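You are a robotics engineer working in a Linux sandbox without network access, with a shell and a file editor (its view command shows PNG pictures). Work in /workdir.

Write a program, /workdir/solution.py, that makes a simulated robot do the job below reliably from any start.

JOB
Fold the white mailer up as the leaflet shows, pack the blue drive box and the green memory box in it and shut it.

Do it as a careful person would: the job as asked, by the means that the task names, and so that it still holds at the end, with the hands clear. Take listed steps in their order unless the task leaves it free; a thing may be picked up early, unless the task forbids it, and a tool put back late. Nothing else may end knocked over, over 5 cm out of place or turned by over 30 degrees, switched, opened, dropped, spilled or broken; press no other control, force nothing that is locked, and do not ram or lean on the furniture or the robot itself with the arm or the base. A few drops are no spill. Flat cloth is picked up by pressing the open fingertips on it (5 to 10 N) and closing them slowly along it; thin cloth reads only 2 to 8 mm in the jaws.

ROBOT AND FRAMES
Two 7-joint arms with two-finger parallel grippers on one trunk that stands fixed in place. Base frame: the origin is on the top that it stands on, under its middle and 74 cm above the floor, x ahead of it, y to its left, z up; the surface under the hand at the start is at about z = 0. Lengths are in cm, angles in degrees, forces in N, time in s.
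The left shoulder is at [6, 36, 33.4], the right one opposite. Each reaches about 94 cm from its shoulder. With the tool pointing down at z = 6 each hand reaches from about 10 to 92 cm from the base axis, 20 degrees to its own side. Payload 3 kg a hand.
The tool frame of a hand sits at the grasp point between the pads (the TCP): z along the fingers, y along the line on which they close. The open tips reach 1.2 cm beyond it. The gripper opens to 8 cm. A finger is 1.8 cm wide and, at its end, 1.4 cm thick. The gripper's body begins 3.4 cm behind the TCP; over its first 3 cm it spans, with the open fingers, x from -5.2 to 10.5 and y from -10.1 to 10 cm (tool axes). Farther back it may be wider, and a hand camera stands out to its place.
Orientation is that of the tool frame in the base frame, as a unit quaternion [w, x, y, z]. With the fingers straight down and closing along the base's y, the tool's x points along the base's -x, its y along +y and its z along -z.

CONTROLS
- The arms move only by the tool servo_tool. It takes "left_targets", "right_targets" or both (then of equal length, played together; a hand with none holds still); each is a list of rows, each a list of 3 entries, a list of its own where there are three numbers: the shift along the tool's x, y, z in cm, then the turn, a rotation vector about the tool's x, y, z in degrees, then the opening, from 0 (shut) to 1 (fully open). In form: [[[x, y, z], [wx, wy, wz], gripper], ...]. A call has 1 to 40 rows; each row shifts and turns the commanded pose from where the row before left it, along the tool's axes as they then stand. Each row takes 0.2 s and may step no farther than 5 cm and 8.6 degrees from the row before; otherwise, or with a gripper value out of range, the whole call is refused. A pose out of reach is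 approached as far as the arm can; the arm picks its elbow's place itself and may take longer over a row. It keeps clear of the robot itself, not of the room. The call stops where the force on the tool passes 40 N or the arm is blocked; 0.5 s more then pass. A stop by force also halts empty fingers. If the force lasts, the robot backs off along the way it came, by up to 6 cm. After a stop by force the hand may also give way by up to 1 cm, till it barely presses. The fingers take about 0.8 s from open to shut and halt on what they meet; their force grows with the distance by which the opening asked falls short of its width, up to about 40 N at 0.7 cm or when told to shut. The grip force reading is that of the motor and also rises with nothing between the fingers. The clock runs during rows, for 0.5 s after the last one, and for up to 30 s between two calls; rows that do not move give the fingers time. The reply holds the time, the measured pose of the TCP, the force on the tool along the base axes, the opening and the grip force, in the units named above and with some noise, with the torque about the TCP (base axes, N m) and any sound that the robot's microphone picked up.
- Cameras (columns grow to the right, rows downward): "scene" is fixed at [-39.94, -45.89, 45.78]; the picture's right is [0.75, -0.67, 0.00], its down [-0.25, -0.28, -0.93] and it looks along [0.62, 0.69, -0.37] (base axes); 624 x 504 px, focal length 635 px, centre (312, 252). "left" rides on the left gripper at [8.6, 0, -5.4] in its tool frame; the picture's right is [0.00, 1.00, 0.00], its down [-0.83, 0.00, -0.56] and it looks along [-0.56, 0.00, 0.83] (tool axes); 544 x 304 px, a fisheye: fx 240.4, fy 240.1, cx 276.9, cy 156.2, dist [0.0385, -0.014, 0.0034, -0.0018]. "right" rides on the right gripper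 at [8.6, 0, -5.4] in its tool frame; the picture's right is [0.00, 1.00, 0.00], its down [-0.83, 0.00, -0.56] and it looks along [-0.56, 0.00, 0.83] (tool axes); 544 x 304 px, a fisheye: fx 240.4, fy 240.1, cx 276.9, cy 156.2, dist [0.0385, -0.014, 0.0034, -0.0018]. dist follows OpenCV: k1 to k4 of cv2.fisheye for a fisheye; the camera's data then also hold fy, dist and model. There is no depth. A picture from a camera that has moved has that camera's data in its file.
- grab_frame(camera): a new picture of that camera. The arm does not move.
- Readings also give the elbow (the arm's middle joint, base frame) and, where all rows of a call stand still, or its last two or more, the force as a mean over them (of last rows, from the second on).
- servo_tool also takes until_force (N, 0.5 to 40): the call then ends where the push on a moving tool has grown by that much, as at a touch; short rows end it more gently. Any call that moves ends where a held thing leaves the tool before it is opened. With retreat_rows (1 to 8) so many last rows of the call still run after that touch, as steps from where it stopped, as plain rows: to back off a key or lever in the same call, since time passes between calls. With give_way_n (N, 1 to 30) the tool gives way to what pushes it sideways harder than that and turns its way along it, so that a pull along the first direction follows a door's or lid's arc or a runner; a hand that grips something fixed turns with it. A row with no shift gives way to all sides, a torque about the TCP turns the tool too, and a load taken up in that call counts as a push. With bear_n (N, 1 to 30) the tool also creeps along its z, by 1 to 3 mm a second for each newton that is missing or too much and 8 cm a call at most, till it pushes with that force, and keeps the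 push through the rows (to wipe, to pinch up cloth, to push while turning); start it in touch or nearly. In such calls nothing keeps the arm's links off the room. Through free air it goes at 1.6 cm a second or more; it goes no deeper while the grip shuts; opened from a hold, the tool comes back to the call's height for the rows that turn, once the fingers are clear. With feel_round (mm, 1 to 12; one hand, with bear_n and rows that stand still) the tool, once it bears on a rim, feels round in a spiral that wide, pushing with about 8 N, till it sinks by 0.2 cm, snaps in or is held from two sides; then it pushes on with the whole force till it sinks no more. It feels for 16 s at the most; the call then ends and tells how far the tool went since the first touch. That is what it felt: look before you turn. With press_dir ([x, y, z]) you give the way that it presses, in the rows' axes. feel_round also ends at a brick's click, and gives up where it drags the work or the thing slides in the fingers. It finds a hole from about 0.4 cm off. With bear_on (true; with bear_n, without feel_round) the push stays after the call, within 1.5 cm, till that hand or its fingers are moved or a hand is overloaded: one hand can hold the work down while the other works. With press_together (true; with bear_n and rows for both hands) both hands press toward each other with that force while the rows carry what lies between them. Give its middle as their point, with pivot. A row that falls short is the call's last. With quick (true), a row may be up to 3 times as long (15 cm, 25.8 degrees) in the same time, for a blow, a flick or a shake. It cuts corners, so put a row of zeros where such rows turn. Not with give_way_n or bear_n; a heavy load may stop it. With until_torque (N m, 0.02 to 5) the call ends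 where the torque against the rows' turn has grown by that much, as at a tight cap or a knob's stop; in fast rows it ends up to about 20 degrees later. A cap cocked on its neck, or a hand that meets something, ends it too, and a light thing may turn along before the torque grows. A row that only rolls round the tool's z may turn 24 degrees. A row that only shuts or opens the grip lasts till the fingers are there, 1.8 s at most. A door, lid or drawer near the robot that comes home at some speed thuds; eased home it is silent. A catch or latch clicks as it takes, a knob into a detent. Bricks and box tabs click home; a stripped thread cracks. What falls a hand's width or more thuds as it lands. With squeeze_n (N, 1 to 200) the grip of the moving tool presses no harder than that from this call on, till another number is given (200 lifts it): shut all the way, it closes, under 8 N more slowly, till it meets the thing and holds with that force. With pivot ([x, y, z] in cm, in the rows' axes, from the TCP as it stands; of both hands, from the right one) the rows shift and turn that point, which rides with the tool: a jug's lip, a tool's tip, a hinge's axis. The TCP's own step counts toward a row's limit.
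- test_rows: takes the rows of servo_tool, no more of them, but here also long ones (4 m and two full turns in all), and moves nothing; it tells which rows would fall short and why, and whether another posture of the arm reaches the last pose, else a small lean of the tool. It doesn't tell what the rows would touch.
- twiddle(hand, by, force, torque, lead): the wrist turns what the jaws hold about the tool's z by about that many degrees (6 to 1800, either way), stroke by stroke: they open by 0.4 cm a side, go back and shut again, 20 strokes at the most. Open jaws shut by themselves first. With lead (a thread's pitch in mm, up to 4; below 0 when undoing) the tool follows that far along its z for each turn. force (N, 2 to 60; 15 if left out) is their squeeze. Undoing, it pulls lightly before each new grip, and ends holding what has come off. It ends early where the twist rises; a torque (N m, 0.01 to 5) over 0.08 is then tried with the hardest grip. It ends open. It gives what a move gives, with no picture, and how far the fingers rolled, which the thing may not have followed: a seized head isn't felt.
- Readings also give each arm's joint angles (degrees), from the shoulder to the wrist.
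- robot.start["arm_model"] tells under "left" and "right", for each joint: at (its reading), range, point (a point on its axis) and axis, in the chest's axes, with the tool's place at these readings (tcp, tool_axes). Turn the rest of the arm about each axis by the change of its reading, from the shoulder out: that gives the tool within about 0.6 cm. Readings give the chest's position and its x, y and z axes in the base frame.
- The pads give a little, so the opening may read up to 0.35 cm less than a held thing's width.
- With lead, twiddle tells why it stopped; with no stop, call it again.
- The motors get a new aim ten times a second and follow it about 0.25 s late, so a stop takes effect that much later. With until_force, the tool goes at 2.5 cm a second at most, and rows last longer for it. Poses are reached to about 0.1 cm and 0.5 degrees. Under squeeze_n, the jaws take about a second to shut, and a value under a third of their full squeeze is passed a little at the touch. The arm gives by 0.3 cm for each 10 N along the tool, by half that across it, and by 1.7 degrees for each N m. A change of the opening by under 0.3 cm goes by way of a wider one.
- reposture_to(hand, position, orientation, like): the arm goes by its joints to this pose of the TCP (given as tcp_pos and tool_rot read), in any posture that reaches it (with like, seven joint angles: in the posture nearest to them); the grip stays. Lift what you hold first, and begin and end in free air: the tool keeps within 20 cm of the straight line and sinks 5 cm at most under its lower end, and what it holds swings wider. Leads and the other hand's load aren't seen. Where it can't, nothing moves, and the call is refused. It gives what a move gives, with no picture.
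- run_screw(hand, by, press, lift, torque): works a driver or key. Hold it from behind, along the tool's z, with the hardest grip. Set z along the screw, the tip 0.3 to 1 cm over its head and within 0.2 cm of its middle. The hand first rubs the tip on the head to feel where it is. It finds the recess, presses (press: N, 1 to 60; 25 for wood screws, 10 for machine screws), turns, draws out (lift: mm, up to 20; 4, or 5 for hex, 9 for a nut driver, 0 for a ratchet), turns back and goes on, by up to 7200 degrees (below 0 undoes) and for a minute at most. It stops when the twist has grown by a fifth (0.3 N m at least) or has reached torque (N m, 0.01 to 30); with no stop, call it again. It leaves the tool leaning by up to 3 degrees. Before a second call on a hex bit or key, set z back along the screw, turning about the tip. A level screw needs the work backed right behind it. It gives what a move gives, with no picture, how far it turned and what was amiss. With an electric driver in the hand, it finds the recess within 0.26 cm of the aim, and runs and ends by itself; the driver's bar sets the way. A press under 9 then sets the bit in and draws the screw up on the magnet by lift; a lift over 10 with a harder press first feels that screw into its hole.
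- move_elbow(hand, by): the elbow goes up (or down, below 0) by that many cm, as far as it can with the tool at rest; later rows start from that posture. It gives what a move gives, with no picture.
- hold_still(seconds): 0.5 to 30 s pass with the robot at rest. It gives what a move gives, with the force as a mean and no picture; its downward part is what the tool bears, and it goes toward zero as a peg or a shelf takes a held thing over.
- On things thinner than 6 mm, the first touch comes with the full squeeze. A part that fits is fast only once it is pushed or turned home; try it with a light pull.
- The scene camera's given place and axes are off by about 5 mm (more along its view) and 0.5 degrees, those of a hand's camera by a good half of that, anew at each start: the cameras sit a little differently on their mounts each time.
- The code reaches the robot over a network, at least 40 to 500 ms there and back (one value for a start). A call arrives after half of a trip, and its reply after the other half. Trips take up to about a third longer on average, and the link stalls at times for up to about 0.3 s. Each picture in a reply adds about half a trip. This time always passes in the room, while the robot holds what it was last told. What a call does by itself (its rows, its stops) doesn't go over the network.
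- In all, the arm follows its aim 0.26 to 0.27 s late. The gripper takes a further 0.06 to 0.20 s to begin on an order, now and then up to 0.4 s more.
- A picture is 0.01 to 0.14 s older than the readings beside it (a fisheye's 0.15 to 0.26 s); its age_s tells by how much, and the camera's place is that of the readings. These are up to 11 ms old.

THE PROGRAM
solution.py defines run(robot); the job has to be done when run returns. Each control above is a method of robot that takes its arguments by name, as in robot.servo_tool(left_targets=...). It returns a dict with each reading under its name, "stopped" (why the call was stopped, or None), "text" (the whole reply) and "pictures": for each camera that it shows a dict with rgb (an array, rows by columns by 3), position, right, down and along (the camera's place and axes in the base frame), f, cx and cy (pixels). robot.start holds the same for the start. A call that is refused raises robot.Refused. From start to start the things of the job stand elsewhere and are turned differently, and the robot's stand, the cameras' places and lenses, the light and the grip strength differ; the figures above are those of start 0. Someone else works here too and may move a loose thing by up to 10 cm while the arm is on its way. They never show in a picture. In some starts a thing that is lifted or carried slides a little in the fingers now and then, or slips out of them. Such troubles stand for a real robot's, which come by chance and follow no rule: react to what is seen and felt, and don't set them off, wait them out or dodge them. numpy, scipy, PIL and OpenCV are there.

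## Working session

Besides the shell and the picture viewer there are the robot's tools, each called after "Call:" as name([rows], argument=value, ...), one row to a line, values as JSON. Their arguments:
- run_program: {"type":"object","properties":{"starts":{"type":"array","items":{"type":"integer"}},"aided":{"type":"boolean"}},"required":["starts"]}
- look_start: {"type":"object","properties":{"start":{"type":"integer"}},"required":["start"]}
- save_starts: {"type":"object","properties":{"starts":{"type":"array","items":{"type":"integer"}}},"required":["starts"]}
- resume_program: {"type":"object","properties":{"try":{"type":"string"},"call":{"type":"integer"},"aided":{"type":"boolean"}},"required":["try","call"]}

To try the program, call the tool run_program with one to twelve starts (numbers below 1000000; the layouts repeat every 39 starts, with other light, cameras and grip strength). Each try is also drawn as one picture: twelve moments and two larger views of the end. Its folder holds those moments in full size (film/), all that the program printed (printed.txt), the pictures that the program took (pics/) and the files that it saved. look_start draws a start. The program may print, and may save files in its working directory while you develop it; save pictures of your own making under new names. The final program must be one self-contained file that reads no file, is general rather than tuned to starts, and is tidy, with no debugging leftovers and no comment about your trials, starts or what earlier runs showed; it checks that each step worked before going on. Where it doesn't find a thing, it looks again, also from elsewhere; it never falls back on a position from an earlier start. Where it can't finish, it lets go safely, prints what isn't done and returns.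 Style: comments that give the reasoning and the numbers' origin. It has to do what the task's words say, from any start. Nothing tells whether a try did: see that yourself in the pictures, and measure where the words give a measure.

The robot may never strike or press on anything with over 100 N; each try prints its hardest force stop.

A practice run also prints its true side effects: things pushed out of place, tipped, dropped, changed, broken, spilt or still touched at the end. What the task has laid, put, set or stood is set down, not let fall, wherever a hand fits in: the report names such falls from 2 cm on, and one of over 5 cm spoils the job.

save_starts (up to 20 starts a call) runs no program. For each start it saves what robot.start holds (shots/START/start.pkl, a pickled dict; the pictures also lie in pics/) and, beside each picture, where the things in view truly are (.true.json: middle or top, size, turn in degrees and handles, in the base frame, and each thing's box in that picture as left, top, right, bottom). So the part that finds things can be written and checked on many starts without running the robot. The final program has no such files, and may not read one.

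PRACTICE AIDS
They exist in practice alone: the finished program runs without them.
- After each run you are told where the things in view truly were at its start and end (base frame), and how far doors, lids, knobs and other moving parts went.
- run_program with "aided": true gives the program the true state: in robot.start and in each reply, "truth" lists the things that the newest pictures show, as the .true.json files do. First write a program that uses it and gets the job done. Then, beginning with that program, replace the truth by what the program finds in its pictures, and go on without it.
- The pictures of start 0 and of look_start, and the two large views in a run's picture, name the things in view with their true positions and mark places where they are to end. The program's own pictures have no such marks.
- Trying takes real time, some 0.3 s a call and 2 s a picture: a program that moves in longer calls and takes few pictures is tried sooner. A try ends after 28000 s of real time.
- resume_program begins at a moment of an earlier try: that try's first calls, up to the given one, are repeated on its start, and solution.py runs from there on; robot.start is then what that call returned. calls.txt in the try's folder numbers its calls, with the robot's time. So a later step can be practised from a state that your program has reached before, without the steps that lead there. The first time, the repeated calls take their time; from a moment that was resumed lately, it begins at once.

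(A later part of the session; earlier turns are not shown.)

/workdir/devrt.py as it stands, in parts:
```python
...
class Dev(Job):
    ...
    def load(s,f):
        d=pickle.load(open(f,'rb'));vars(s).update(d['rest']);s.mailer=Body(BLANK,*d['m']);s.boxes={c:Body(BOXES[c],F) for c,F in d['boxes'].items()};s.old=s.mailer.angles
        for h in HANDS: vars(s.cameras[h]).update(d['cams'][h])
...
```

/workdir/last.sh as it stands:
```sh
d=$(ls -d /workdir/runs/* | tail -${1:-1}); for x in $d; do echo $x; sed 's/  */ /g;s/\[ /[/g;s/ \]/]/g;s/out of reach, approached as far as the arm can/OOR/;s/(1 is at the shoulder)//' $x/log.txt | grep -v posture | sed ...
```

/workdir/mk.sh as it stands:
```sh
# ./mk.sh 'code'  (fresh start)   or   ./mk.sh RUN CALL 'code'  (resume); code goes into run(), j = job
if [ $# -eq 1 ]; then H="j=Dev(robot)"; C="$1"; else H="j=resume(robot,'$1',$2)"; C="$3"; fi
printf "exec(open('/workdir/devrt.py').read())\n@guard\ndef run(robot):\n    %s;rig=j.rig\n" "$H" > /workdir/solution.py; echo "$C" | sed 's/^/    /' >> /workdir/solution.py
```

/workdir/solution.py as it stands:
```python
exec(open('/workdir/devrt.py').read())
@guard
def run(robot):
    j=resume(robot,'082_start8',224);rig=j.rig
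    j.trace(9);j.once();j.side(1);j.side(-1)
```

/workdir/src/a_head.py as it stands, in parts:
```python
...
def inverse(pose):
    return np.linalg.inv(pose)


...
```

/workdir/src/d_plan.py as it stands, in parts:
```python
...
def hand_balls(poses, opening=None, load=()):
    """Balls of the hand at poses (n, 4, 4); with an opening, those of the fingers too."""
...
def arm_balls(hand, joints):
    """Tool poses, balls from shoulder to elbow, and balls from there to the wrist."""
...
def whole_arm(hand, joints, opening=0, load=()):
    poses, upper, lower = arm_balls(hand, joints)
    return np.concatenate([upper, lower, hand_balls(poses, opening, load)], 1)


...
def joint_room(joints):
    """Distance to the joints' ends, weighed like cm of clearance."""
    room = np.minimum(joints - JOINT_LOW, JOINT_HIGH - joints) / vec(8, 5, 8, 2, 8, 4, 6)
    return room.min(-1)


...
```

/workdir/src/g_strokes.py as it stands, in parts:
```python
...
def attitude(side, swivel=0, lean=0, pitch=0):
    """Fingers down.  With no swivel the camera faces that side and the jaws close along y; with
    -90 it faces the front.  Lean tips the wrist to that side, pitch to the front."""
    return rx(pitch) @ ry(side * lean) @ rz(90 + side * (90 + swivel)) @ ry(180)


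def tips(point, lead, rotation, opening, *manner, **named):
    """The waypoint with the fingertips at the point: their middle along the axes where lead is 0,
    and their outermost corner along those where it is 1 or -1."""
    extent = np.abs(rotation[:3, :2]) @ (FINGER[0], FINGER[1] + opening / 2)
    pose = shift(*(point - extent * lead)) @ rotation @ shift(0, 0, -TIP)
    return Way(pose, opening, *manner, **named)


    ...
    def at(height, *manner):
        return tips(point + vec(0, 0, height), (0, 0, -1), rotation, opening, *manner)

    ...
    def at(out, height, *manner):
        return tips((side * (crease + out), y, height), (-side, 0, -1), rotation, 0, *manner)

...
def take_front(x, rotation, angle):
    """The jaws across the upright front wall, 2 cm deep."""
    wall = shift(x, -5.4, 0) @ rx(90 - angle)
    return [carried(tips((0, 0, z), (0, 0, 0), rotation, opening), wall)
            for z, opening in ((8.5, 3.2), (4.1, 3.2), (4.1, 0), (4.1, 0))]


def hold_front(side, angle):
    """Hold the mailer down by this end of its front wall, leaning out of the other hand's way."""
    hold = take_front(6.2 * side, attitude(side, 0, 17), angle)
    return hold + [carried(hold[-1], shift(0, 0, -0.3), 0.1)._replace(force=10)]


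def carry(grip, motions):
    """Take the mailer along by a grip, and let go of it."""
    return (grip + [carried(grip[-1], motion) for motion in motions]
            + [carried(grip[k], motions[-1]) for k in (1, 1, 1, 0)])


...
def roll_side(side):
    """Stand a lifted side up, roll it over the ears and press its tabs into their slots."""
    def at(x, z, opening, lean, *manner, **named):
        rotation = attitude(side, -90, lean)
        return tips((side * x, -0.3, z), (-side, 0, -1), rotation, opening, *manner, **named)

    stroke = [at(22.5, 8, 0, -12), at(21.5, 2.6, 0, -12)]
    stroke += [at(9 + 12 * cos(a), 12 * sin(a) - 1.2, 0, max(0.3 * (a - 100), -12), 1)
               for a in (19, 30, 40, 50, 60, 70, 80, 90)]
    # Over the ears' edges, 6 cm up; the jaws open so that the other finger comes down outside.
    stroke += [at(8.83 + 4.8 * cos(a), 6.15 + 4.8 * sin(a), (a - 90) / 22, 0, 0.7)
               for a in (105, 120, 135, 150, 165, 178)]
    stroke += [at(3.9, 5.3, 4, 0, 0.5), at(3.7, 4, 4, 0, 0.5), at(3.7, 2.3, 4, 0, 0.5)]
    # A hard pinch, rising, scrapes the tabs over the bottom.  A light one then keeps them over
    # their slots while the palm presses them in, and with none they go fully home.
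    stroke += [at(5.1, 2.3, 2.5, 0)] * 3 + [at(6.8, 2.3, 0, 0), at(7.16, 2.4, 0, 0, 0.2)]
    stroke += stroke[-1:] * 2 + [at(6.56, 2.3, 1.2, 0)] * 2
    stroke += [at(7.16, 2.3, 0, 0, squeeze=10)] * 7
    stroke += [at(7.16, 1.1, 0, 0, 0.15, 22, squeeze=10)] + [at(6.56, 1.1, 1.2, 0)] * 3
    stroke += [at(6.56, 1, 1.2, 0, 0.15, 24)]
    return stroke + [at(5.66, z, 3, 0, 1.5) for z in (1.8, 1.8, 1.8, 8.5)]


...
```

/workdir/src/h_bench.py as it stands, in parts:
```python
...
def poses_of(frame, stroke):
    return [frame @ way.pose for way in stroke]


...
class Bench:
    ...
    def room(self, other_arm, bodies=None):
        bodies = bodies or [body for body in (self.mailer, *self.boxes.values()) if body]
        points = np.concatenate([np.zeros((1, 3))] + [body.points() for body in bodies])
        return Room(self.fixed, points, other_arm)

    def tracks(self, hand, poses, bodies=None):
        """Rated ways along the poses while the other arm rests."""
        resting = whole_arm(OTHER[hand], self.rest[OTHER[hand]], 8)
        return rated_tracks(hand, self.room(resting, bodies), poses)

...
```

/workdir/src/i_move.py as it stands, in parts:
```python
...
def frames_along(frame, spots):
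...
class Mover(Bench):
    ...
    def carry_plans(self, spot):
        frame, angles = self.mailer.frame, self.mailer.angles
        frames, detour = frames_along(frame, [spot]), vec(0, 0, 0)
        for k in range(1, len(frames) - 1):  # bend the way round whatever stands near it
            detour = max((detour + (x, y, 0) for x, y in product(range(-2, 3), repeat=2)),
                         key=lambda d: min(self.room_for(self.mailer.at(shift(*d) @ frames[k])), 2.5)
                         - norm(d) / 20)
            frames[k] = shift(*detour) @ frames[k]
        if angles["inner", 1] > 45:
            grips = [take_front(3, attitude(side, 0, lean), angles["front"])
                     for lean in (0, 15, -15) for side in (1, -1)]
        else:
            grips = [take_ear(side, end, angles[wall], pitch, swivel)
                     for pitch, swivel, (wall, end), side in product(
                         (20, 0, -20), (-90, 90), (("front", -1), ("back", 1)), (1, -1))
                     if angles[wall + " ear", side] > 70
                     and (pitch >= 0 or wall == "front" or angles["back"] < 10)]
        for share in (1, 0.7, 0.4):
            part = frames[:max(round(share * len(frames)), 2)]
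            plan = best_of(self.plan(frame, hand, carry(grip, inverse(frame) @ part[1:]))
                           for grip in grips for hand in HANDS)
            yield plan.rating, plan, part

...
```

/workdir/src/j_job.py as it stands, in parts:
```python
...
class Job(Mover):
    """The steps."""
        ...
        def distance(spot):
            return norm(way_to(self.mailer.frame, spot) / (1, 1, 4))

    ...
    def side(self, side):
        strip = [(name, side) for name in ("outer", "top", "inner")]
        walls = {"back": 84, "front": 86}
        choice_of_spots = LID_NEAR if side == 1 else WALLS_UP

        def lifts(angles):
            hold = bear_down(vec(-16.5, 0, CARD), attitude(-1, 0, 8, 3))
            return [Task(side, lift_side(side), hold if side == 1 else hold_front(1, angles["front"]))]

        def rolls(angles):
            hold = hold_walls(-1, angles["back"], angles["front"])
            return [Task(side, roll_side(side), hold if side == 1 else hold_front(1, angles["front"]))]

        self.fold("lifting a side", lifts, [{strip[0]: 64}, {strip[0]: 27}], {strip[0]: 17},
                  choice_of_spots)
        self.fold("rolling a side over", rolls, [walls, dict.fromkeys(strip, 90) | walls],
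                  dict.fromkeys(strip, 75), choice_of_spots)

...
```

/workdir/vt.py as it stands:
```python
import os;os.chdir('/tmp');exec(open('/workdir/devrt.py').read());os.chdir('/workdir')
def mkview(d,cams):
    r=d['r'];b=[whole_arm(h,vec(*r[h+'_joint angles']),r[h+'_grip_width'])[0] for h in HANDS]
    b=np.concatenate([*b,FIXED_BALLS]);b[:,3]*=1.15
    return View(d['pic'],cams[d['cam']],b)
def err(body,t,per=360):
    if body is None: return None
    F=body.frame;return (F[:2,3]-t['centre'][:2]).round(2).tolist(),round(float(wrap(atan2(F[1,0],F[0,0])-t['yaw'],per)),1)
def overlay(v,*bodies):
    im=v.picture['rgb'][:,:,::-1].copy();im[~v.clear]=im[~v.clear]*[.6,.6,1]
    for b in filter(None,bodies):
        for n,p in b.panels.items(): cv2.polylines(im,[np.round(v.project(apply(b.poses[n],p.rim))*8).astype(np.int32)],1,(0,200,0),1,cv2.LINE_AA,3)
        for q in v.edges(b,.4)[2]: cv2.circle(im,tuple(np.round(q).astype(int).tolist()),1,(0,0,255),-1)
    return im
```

```bash
cd /workdir; python3 - <<'E'
p='src/g_strokes.py';s=open(p).read()
s=s.replace("(a - 90) / 22, 0, 0.7)","(a - 90) / 17.6, 0, 0.7)").replace("[at(3.9, 5.3, 4, 0, 0.5), at(3.7, 4, 4, 0, 0.5), at(3.7, 2.3, 4, 0, 0.5)]","[at(3.9, 5.3, 5, 0, 0.5), at(3.7, 4, 4.2, 0, 0.5), at(3.7, 2.3, 4.2, 0, 0.5)]")
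s=s.replace("at(7.16, 1.1, 0, 0, 0.15, 22, squeeze=10)] + [at(6.56, 1.1, 1.2, 0)] * 3","at(7.16, 1.4, 0, 0, 0.15, 22, squeeze=10)] + [at(6.56, 1.3, 1.2, 0)] * 3").replace("at(6.56, 1, 1.2, 0, 0.15, 24)","at(6.56, 1.1, 1.2, 0, 0.15, 24)").replace("(1.8, 1.8, 1.8, 8.5)","(2.1, 2.1, 2.1, 8.5)")
open(p,'w').write(s)
E
sed -i 's/{strip\[0\]: 17}/{strip[0]: 11}/' src/j_job.py
cat >> s2.py <<'E'
def job(run,n):
    j=Job(None);Dev.load(j,glob.glob(f'/workdir/runs/{run}*/job{n}.pkl')[0]);return j
def why(j,h,q,bodies=None):
    p,u,l=arm_balls(h,q);R=j.room(whole_arm(OTHER[h],j.rest[OTHER[h]],8),bodies);W=np.concatenate([u,l,hand_balls(p)],1);f=lambda a:round(float(np.min(a)),1)
    return dict(joint=f(joint_room(q)),self=f(gap(W[:,11:],u[:,:4])),fix=f(gap(W[:,11:],FIXED_BALLS)),other=f(gap(W,R.other_arm)),leaf=f(R.distance(R.fixed,W)),work=f(R.distance(R.work,W[:,:19])))
E
cat > /tmp/p.py <<'E'
import sys;sys.path.insert(0,'/workdir')
from s2 import *
j=job('084',248);F=j.mailer.frame;fr=frames_along(F,[vec(24,5,108)])
for lean,side,h in product((0,15),(1,-1),HANDS):
    st=carry(take_front(3,attitude(side,0,lean),84),inverse(F)@fr[1:]);t,r=j.tracks(h,poses_of(F,st))
    if len(r): print(lean,side,h,r[0].round(1),why(j,h,t[0]))
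E
python3 /tmp/p.py
```

```text
0 1 left -0.4 {'joint': 5.4, 'self': 14.0, 'fix': 13.2, 'other': 17.7, 'leaf': -0.4, 'work': 1.7}
0 1 right -0.5 {'joint': 0.7, 'self': 17.4, 'fix': 13.2, 'other': 10.8, 'leaf': -0.4, 'work': 3.0}
0 -1 left -0.6 {'joint': 2.3, 'self': 7.4, 'fix': 12.8, 'other': 23.1, 'leaf': -0.4, 'work': 4.1}
0 -1 right -0.4 {'joint': 10.5, 'self': 16.7, 'fix': 13.2, 'other': 12.8, 'leaf': -0.4, 'work': 2.0}
15 1 left -0.4 {'joint': 1.5, 'self': 4.7, 'fix': 9.1, 'other': 22.3, 'leaf': -0.3, 'work': 3.0}
15 1 right -0.6 {'joint': 0.3, 'self': 20.1, 'fix': 10.1, 'other': 6.2, 'leaf': -0.3, 'work': 3.2}
15 -1 left -0.7 {'joint': 1.0, 'self': 15.3, 'fix': 13.3, 'other': 15.6, 'leaf': -0.7, 'work': 2.5}
15 -1 right -0.8 {'joint': 7.5, 'self': 12.4, 'fix': 13.3, 'other': 18.7, 'leaf': -0.7, 'work': 1.4}
```

```bash
cd /workdir; python3 - <<'E'
p='src/g_strokes.py';s=open(p).read()
s=s.replace('''def hold_front(''','''def take_side(side, lean):
    """The jaws across a locked side, not so hard that they draw its tabs."""
    return [tips((8.5 * side, -1, z), (0, 0, 0), attitude(side, -90, 0, lean), opening, 1.5, squeeze=14)
            for z, opening in [(8.5, 3.4), (3.8, 3.4)] + [(3.8, 0)] * 6]


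def hold_front(''').replace("def take_side(side, lean)","def take_side(side, pitch)").replace("attitude(side, -90, 0, lean), opening, 1.5, squeeze","attitude(side, -90, 0, pitch), opening, 1.5, squeeze")
open(p,'w').write(s)
p='src/i_move.py';s=open(p).read()
s=s.replace("""                     for lean in (0, 15, -15) for side in (1, -1)]
""","""                     for lean in (0, 15, -15) for side in (1, -1)] + [take_side(1, 8)]
""")
open(p,'w').write(s)
E
./mk.sh 084_start8 248 "j.trace(9);j.once();j.side(-1)"
```

```text
(no output)
```

Call:
resume_program(try="084_start8", call=248, aided=true)

```text
start 8: the program ran to its end; ended at 758 s after 61 calls; force stops 3, the hardest at 52 N; side effects: none; picture: runs/085_start8/film.png
truly, at the start (base frame, cm): white mailer middle [8.9, -17.5, 0.2], turned -74.0 degrees; blue drive box middle [20.0, 11.1, 0.8], turned -78.0 degrees; white mailer inside top [9.3, -17.3, 0.3], turned -74.0 degrees; green memory box middle [34.5, -42.1, 0.8], turned -82.0 degrees; mailer leaflet middle [48.9, -5.1, 13.3], turned -70.0 degrees; mug middle [63.0, -65.0, 4.8], turned -50.0 degrees; insulating tape middle [66.0, -51.0, 1.0], turned -90.0 degrees; white mailer right lid wing middle [27.5, -22.4, 0.2], turned to 0.0 degrees (shut 90.0, open 0.0); white mailer right inner wall middle [13.8, -35.1, 0.2], turned to 0.0 degrees (shut 90.0, open 0.0); white mailer right back ear middle [19.7, -25.7, 0.2], turned to 0.0 degrees (shut 90.0, open 0.0); white mailer right wall top middle [13.0, -32.0, 0.2], turned to 0.0 degrees (shut 90.0, open 0.0); white mailer tuck flap middle [32.3, -10.9, 0.2], turned to -0.0 degrees (shut 90.0, open 0.0); white mailer right outer wall middle [12.1, -28.8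, 0.2], turned to -0.0 degrees (shut 90.0, open 0.0)
truly, at the end (base frame, cm): white mailer middle [24.0, 5.2, 0.2], turned 108.0 degrees; blue drive box middle [37.1, 23.0, 0.8], turned -90.0 degrees; white mailer inside top [23.6, 5.1, 0.3], turned 108.0 degrees; green memory box middle [34.5, -42.1, 0.8], turned -82.0 degrees; white mailer tuck flap middle [16.8, 2.8, 19.0], turned to -0.0 degrees (shut 90.0, open 0.0); white mailer lid middle [17.6, 3.1, 11.2], turned to -0.6 degrees (shut 90.0, open 0.0); white mailer left lid wing middle [20.7, -6.3, 11.3], turned to -0.0 degrees (shut 90.0, open 0.0); white mailer right lid wing middle [14.5, 12.5, 11.3], turned to 0.2 degrees (shut 90.0, open 0.0); white mailer left wall top middle [26.6, -2.9, 6.1], turned to 88.1 degrees (shut 90.0, open 0.0); white mailer right wall top middle [21.3, 13.3, 6.1], turned to 87.9 degrees (shut 90.0, open 0.0); white mailer left inner wall middle [26.5, -2.5, 3.2], turned to 91.2 degrees (shut 90.0, open 0.0); white mailer back wall middle [18.5, 3.4, 3.1], turned to 83.8 degrees (shut 90.0, open 0.0); white mailer left outer wall middle [26.7, -3.2, 3.1], turned to 89.9 degrees (shut 90.0, open 0.0); white mailer front wall middle [29.4, 7.0, 3.1], turned to 83.8 degrees (shut 90.0, open 0.0); white mailer right inner wall middle [21.4, 12.9, 3.2], turned to 91.4 degrees (shut 90.0, open 0.0); white mailer right outer wall middle [21.2, 13.6, 3.1], turned to 89.5 degrees (shut 90.0, open 0.0)
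truly, parts that move: white mailer right lid wing turns from 90 (shut) to 0 (open) degrees: 0 at the start, 0 to 0.2 on the way, 0.2 at the end; white mailer right inner wall turns from 90 (shut) to 0 (open) degrees: 0 at the start, 0 to 103.9 on the way, 91.4 at the end; white mailer right back ear turns from 90 (shut) to 0 (open) degrees: 0 at the start, 0 to 90 on the way, 89.4 at the end; white mailer right wall top turns from 90 (shut) to 0 (open) degrees: 0 at the start, 0 to 92.2 on the way, 87.9 at the end; white mailer tuck flap turns from 90 (shut) to 0 (open) degrees: -0 at the start, -0 to -0 on the way, -0 at the end; white mailer right outer wall turns from 90 (shut) to 0 (open) degrees: -0 at the start, -0 to 90.4 on the way, 89.5 at the end; white mailer lid turns from 90 (shut) to 0 (open) degrees: -0.1 at the start, -0.8 to -0.1 on the way, -0.6 at the end; white mailer right front ear turns from 90 (shut) to 0 (open) degrees: 77.9 at the start, 77.9 to 93.4 on the way, 89.4 at the end
```

```bash
cd /workdir; ./last.sh
```

```text
/workdir/runs/085_start8
253 w15 o0 r:[23.3 1.3 8.7] F[-0. 0. -0.] w3.4 [14.8 0.4 11.2] lfe79 rbe89 rfe89
257 t643 right 1.2 see [24. 5.1 108.4] | true [-0.1 -0.2 -0.4] lfe79 rbe89 rfe89
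! setting the blue box aside: the box has been moved
263 w1 o0 l:[9.8 -12.2 8.4] F[1. -0. 1.] w8.0 
271 w4 o1 l:[6.2 -5.8 4.1] F[1. -1. 12.] w0.3 
272 w2 o11 r:[-22.8 -0.3 0.3] F[-1. 2. 7.] w0.0 
275 w28 o9 r:[-23.5 -0.4 10.9] F[0. 0. -0.] w0.0 lfe82 lt4 lo53
281 t698 left 2.3 right 2.0 l10:0.00 r6:0.00 r15:0.00 see [23.9 5.3 108.4] lo26 | true [-0.2 -0. -0.4] rbe89 lt4 rfe89
285 w4 o0 l:[6.3 -5.9 4.1] F[3. -1. 14.] w0.3 lo24
290 w8 o14 r:[-12.4 -0.4 10.7] F[-0. -1. 0.] w0.0 lfe85 li13 lt15 lo67
291 w17 o9 r:[-7.1 -0.4 4.2] F[-2. 0. 3.] w4.2 lbe91 lfe91 li32 lt90 lo89
293 w35 o11 r:[-8.5 -0.5 1.8] F[-2. 1. 11.] w1.1 li107 lt70
 294>> heard: click, click
 294>> stopped in row 4 (right hand) at 40 N
 298>> stopped in row 2 (right hand) at 40 N
 300>> stopped in row 3 (right hand) at 52 N
! rolling a side over: stopped in row 3 (right hand) at 52 N (the readin
301 w1 o4 l:[6.3 -5.9 4.1] F[0. 0. 1.] w1.8 li91 lt88
303 w1 o0 r:[-8.5 -0.5 1.6] F[-2. 1. 4.] w2.7 
309 t758 right 2.4 l10:0.01 r22:1.08 see [23.8 5.2 108.4] lo96 lt6 | true [-0. -0.2 -0.4] lbe90 lfe90 rbe89 li91 lt88 lo90 rfe89
CRASH Unfinished('rolling a side over') [('run', 5), ('side', 135), ('fold', 100), ('<lambda>', 46), ('attempt', 41)]
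```

```bash
cd /workdir; ls; wc -l src/*.py; cat mk.sh last.sh
```

```text
__pycache__
arms.py
cam.py
dev.py
devrt.py
last.sh
lay.py
mk.sh
model.py
mont.py
pics
plan.py
runs
s2.py
search.py
shots
solution.py
src
start0
t.py
t2.py
view.py
vt.py
  109 src/a_head.py
   87 src/b_arm.py
   87 src/c_card.py
  165 src/d_plan.py
  122 src/e_rig.py
  298 src/f_see.py
  203 src/g_strokes.py
  216 src/h_bench.py
  223 src/i_move.py
  152 src/j_job.py
 1662 total
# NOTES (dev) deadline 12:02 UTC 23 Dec
## Geometry, mailer frame M (x right, y toward lid; yaw = truth yaw), cm, card 0.3 thick, hinges at z=.15
base 17.6x10.8; front hinge y=-5.4 to -11.22 (notch r1); back hinge 5.4; lid hinge 11.3; tuck hinge 21.75 to 26.95 (x+-7.15); lid x+-7.7, wings to 12.55 (y15.8..19.1 at tip)
ears hinge x=8.5 to 13.35; outer hinge 8.83, top 14.73, inner 15.4 to 20.9 (+tabs 21.15); slots x=8.08,|y|1.7..3.9
leaflet: 2 front/back up, 3 ears in, 4 sides up, 5 roll over, 6 wings+tuck in, 7 shut
Families: A yaw~-90 (lid away, centre x4-14,|y|8-19, leaflet centre x45-58, 42x19x26.5 leaning back); B yaw~+90 (lid to post, table edge x~41, leaflet behind). Flat blank may lie UNDER post (r5 at origin)/arm bases.
blue 10.5x4.5x1.6, green 8.8x4.6x1.6
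## Hand (tool axes): finger x+-.89 (1.07 at z-3), outer y 1.34 (z>-.5) 1.63(-1) 2.03(-1.5) 2.4(-2.5); body from z-3.4: x+-1.8 y+-10.1; black box x to -5.2 z<-4.4; camera x 9.7(z-5)..10.9(-7); wrist r4.4
joint 7 centred when camera points outward (left: +y, right: -y), +-164
## Behaviour
commanded pose persists across calls; any stop relaxes BOTH hands (cmd lies on row line). stiffness 33N/cm along, ~25-30 N/cm sideways seen. servo_tool gives no pictures. truth lists parts seen in newest pic of each camera, with current values.
friction lift of edge works (push 5-7N on edge, move on arc). crease set = .655*max-7.7deg, no creep; ear force ~1N at 4cm
# ./mk.sh 'code'  (fresh start)   or   ./mk.sh RUN CALL 'code'  (resume); code goes into run(), j = job
if [ $# -eq 1 ]; then H="j=Dev(robot)"; C="$1"; else H="j=resume(robot,'$1',$2)"; C="$3"; fi
printf "exec(open('/workdir/devrt.py').read())\n@guard\ndef run(robot):\n    %s;rig=j.rig\n" "$H" > /workdir/solution.py; echo "$C" | sed 's/^/    /' >> /workdir/solution.py
d=$(ls -d /workdir/runs/* | tail -${1:-1}); for x in $d; do echo $x; sed 's/  */ /g;s/\[ /[/g;s/ \]/]/g;s/out of reach, approached as far as the arm can/OOR/;s/(1 is at the shoulder)//' $x/log.txt | grep -v posture | sed "s/: the force on the tool passed its limit//;s/ (the readings.*//" | cut -c1-${2:-200}; done
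```

```bash
cd /workdir; cat src/a_head.py src/b_arm.py src/c_card.py
```

```text
"""Fold the white mailer, pack the blue and the green box in it and shut it.

Lengths are in cm, angles in degrees, forces in N.  A pose is a 4 x 4 matrix.
"""
import re
from itertools import product, takewhile
from typing import NamedTuple

import cv2
import numpy as np
from scipy.spatial import cKDTree
from scipy.spatial.transform import Rotation

HANDS = ("left", "right")
SIDE = {"left": 1, "right": -1}  # sign of base y on that arm's side
OTHER = {"left": "right", "right": "left"}


class Unfinished(Exception):
    """A step failed and its retries are used up."""


# ---------------------------------------------------------------- geometry

def vec(*values):
    return np.array(values, float)


def cos(angle):
    return np.cos(np.radians(angle))


def sin(angle):
    return np.sin(np.radians(angle))


def atan2(y, x):
    return np.degrees(np.arctan2(y, x))


def acos(value):
    return np.degrees(np.arccos(np.clip(value, -1, 1)))


def wrap(angle, period=360):
    return (angle + period / 2) % period - period / 2


def norm(v):
    return np.sqrt(dot(v, v))


def dot(a, b):
    return np.sum(np.multiply(a, b), axis=-1)


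def unit(v):
    return v / (norm(v)[..., None] + 1e-12)


def shift(x, y, z):
    pose = np.eye(4)
    pose[:3, 3] = x, y, z
    return pose


def turn(rotation_vector):
    pose = np.eye(4)
    pose[:3, :3] = cv2.Rodrigues(np.radians(vec(*rotation_vector)))[0]
    return pose


def rx(angle):
    return turn((angle, 0, 0))


def ry(angle):
    return turn((0, angle, 0))


def rz(angle):
    return turn((0, 0, angle))


def on_table(x, y, yaw):
    return shift(x, y, 0) @ rz(yaw)


def inverse(pose):
    return np.linalg.inv(pose)


def apply(pose, points):
    return np.asarray(points, float) @ pose[:3, :3].T + pose[:3, 3]


def step_between(a, b):
    """Shift and rotation vector that lead from pose a to pose b, in a's axes."""
    rotation = Rotation.from_matrix(a[:3, :3].T @ b[:3, :3])
    return (b[:3, 3] - a[:3, 3]) @ a[:3, :3], rotation.as_rotvec(degrees=True)


def line(a, b, stride, swing):
    """Poses after a up to b, at most `stride` cm and `swing` degrees apart."""
    move, rotation = step_between(a, b)
    count = int(np.ceil(max(norm(move) / stride, norm(rotation) / swing, 1)))
    return [a @ shift(*move * k / count) @ turn(rotation * k / count) for k in range(1, count + 1)]


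# ---------------------------------------------------------------- the arms
# Link lengths and joint ranges are those of robot.start["arm_model"].  The left arm's
# readings mirror the right arm's, so one chain serves both.

SHOULDER = vec(6, -36, 33.4)
UPPER_ARM, FOREARM, ELBOW_OFFSET, WRIST_OFFSET, HAND_LENGTH = 31.6, 38.4, 8.25, 8.8, 20.7
JOINT_LOW = vec(-164, -99, -164, 6, -164, -33, -209)
JOINT_HIGH = vec(164, 99, 164, 174, 164, 179, 119)
MIRROR = {"left": vec(1, -1, 1), "right": vec(1, 1, 1)}


def swung(v, axis, angle):
    """v, at right angles to the axis, turned about it."""
    return v * cos(angle)[..., None] + np.cross(axis, v) * sin(angle)[..., None]


def angle_about(axis, a, b):
    return atan2(dot(np.cross(a, b), axis), dot(a, b))


def chain(hand, joints):
    """For postures (n, 7): the tool's poses, a point on each joint's axis, and the axes."""
    q = np.atleast_2d(joints).T
    axes = [np.tile(vec(0, 1, 0), (q.shape[1], 1)), np.tile(vec(0, 0, 1), (q.shape[1], 1))]
    # Each axis is the last but one, turned about the last; joint 6 counts the same way as 4.
    for angle in q:
        axes.append(swung(axes[-2], axes[-1], angle))
    tool_y, axes = axes[-1], np.stack(axes[1:-1], 1)
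    z3, z4, z5, z6, z7 = axes[:, 2], axes[:, 3], axes[:, 4], axes[:, 5], axes[:, 6]
    shoulder = SHOULDER + 0 * z3
    elbow = shoulder + UPPER_ARM * z3 + ELBOW_OFFSET * np.cross(z4, z3)
    wrist = elbow + FOREARM * z5 - ELBOW_OFFSET * np.cross(z4, z5)
    flange = wrist + WRIST_OFFSET * np.cross(z7, z6)
    mirror = MIRROR[hand]
    poses = np.tile(np.eye(4), (len(z3), 1, 1))
    columns = np.cross(tool_y, z7), tool_y * mirror[1], z7, flange + HAND_LENGTH * z7
    poses[:, :3] = np.stack(columns, -1) * mirror[:, None]
    points = np.stack([shoulder, shoulder, shoulder, elbow, wrist, wrist, flange], 1)
    return poses, points * mirror, axes * mirror


def postures(hand, pose, spacing=4):
    """All postures within the joints' ranges that give this pose, sampled along joint 7."""
    mirror = MIRROR[hand]
    x, y, z, tcp = pose[:3].T * mirror
    y = y * mirror[1]
    q7 = np.repeat(np.arange(JOINT_LOW[6], JOINT_HIGH[6], spacing), 4)
    wrist_branch = np.resize([1, 1, -1, -1], len(q7))
    shoulder_branch = np.resize([1, -1], len(q7))
    offset = np.outer(sin(q7), y) - np.outer(cos(q7), x)
    z6 = np.outer(sin(q7), x) + np.outer(cos(q7), y)
    reach = tcp - HAND_LENGTH * z - WRIST_OFFSET * offset - SHOULDER
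    span, toward = norm(reach), unit(reach)
    # The triangle shoulder, elbow, wrist fixes joint 4 and the forearm's angle to its base line.
    upper, fore = np.hypot(UPPER_ARM, ELBOW_OFFSET), np.hypot(FOREARM, ELBOW_OFFSET)
    q4 = (180 + atan2(ELBOW_OFFSET, UPPER_ARM) + atan2(ELBOW_OFFSET, FOREARM)
          - acos((upper ** 2 + fore ** 2 - span ** 2) / (2 * upper * fore)))
    slant = acos((fore ** 2 + span ** 2 - upper ** 2) / (2 * fore * span))
    slant += atan2(ELBOW_OFFSET, FOREARM)
    ratio = cos(slant) / np.hypot(toward @ z, dot(toward, offset))
    q6 = wrap(atan2(dot(toward, offset), toward @ z) + wrist_branch * acos(ratio))
    z5 = np.outer(cos(q6), z) + sin(q6)[:, None] * offset
    z4 = unit(np.cross(toward, z5))
    z3 = swung(z5, z4, -q4)
    q1 = atan2(z3[:, 1] * shoulder_branch, z3[:, 0] * shoulder_branch)
    z2 = np.stack([-sin(q1), cos(q1), 0 * q1], 1)
    q = np.stack([q1, shoulder_branch * acos(z3[:, 2]), angle_about(z3, z2, z4), q4,
                  angle_about(z5, z4, z6), q6, q7], 1)
    return q[(np.abs(ratio) < 1) & np.all((q > JOINT_LOW) & (q < JOINT_HIGH), 1)]


def follow(hand, joints, poses):
    """How postures (n, 7) go along tool poses with the least joint motion, as the servo does."""
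    q, track = np.array(joints, float), []
    for pose in poses:
        for _ in range(2):
            now, points, axes = chain(hand, q)
            axes = axes * MIRROR[hand][1]
            twist = np.cross(now[:, :3, :3], pose[:3, :3], axisa=1, axisb=0).sum(1) / 2
            error = np.concatenate([(pose[:3, 3] - now[:, :3, 3]) / 20, twist], 1)
            jacobian = np.concatenate([np.cross(axes, now[:, None, :3, 3] - points) / 20, axes], 2)
            gram = jacobian.transpose(0, 2, 1) @ jacobian + 1e-4 * np.eye(6)
            q = q + np.degrees(jacobian @ np.linalg.solve(gram, error[..., None]))[..., 0]
        track.append(q)
    return np.stack(track, 1)


# ---------------------------------------------------------------- the mailer
# Mailer frame: origin under the middle of the bottom, x to the right, y toward the lid.
# The outlines are those of the flat blank, measured on rectified pictures.  Panels at the
# two sides are keyed (name, side), with side +1 for right and -1 for left.

CARD = 0.3  # thickness; the creases lie in its middle


class Panel:
    """A flat convex slab that turns on its parent about a crease."""

    def __init__(self, outline, parent=None, crease=(0, 0), axis=(0, 0, 0), thickness=CARD):
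        self.parent, self.axis, self.half = parent, vec(*axis), thickness / 2
        self.crease = vec(*crease, self.half)
        corners = np.array([(x, y, self.half) for x, y in outline])
        rim = []  # points along the outline, each with its tangent and its outward normal
        for a, b in zip(corners, np.roll(corners, -1, 0)):
            outward = np.cross(unit(b - a), (0, 0, 1))
            outward *= np.sign(outward @ (a - corners.mean(0)))
            rim += [(point, unit(b - a), outward)
                    for point in np.linspace(a, b, int(norm(b - a) / 0.6) + 1, endpoint=False)]
        self.rim, self.tangents, self.outward = np.array(rim).transpose(1, 0, 2)
        grid = np.mgrid[-21:22, -11:28, self.half:self.half + 0.5].reshape(3, -1).T
        inside = np.all(dot(grid[:, None] - self.rim, self.outward) < 0, 1)
        self.points = np.concatenate([self.rim, grid[inside]])


def rectangle(x0, x1, y0, y1):
    return [(x0, y0), (x1, y0), (x1, y1), (x0, y1)]


def blank():
    tuck = [(-7.15, 21.75), (7.15, 21.75), (7.15, 25.3), (5.5, 26.95), (-5.5, 26.95), (-7.15, 25.3)]
    panels = {
        "bottom": Panel(rectangle(-8.83, 8.83, -5.4, 5.4)),
        "front": Panel(rectangle(-8.5, 8.5, -11.22, -5.4), "bottom", (0, -5.4), (-1, 0, 0)),
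        "back": Panel(rectangle(-8.5, 8.5, 5.4, 11.3), "bottom", (0, 5.4), (1, 0, 0)),
        "lid": Panel(rectangle(-7.7, 7.7, 11.3, 21.75), "back", (0, 11.3), (1, 0, 0)),
        "tuck": Panel(tuck, "lid", (0, 21.75), (1, 0, 0)),
    }
    ear = [(8.5, 5.65), (13.35, 5.65), (13.35, 9.35), (10.9, 10.85), (8.5, 10.95)]
    wing = [(7.7, 11.45), (9, 11.8), (10.3, 12.7), (12.55, 15.8), (12.55, 19.1), (7.7, 20.8)]
    for side in (1, -1):
        for name, parent, outline in (
                ("front ear", "front", [(x, -y) for x, y in ear]),
                ("back ear", "back", ear),
                ("wing", "lid", wing),
                ("outer", "bottom", rectangle(8.83, 14.73, -5.45, 5.45)),
                ("top", ("outer", side), rectangle(14.73, 15.4, -5.05, 5.05)),
                ("inner", ("top", side), [(15.4, -5.05), (21, -4.75), (21, 4.75), (15.4, 5.05)])):
            outline = [(side * x, y) for x, y in outline]
            panels[name, side] = Panel(outline, parent, outline[0], (0, -side, 0))
    return panels


BLANK = blank()
BOX_SIZE = {"blue": (10.5, 4.5, 1.6), "green": (8.8, 4.6, 1.6)}
BOXES = {colour: {"box": Panel(rectangle(-a / 2, a / 2, -b / 2, b / 2), thickness=height)}
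         for colour, (a, b, height) in BOX_SIZE.items()}


class Body:
    """The mailer or a box as it is believed to be: its frame and the angles of its creases."""

    def __init__(self, panels, frame, angles=None):
        self.panels, self.frame = panels, frame
        self.angles = {name: 0.0 for name in panels} | (angles or {})
        self.poses = {None: frame}
        for name, panel in panels.items():
            fold = turn(panel.axis * self.angles[name])
            fold[:3, 3] = panel.crease - fold[:3, :3] @ panel.crease
            self.poses[name] = self.poses[panel.parent] @ fold

    def at(self, frame):
        return Body(self.panels, frame, self.angles)

    def moved(self, x, y, yaw):
        return self.at(self.frame @ on_table(x, y, yaw))

    def folded(self, angles):
        return Body(self.panels, self.frame, self.angles | angles)

    def points(self):
        return np.concatenate([apply(self.poses[name], panel.points)
                               for name, panel in self.panels.items()])
```

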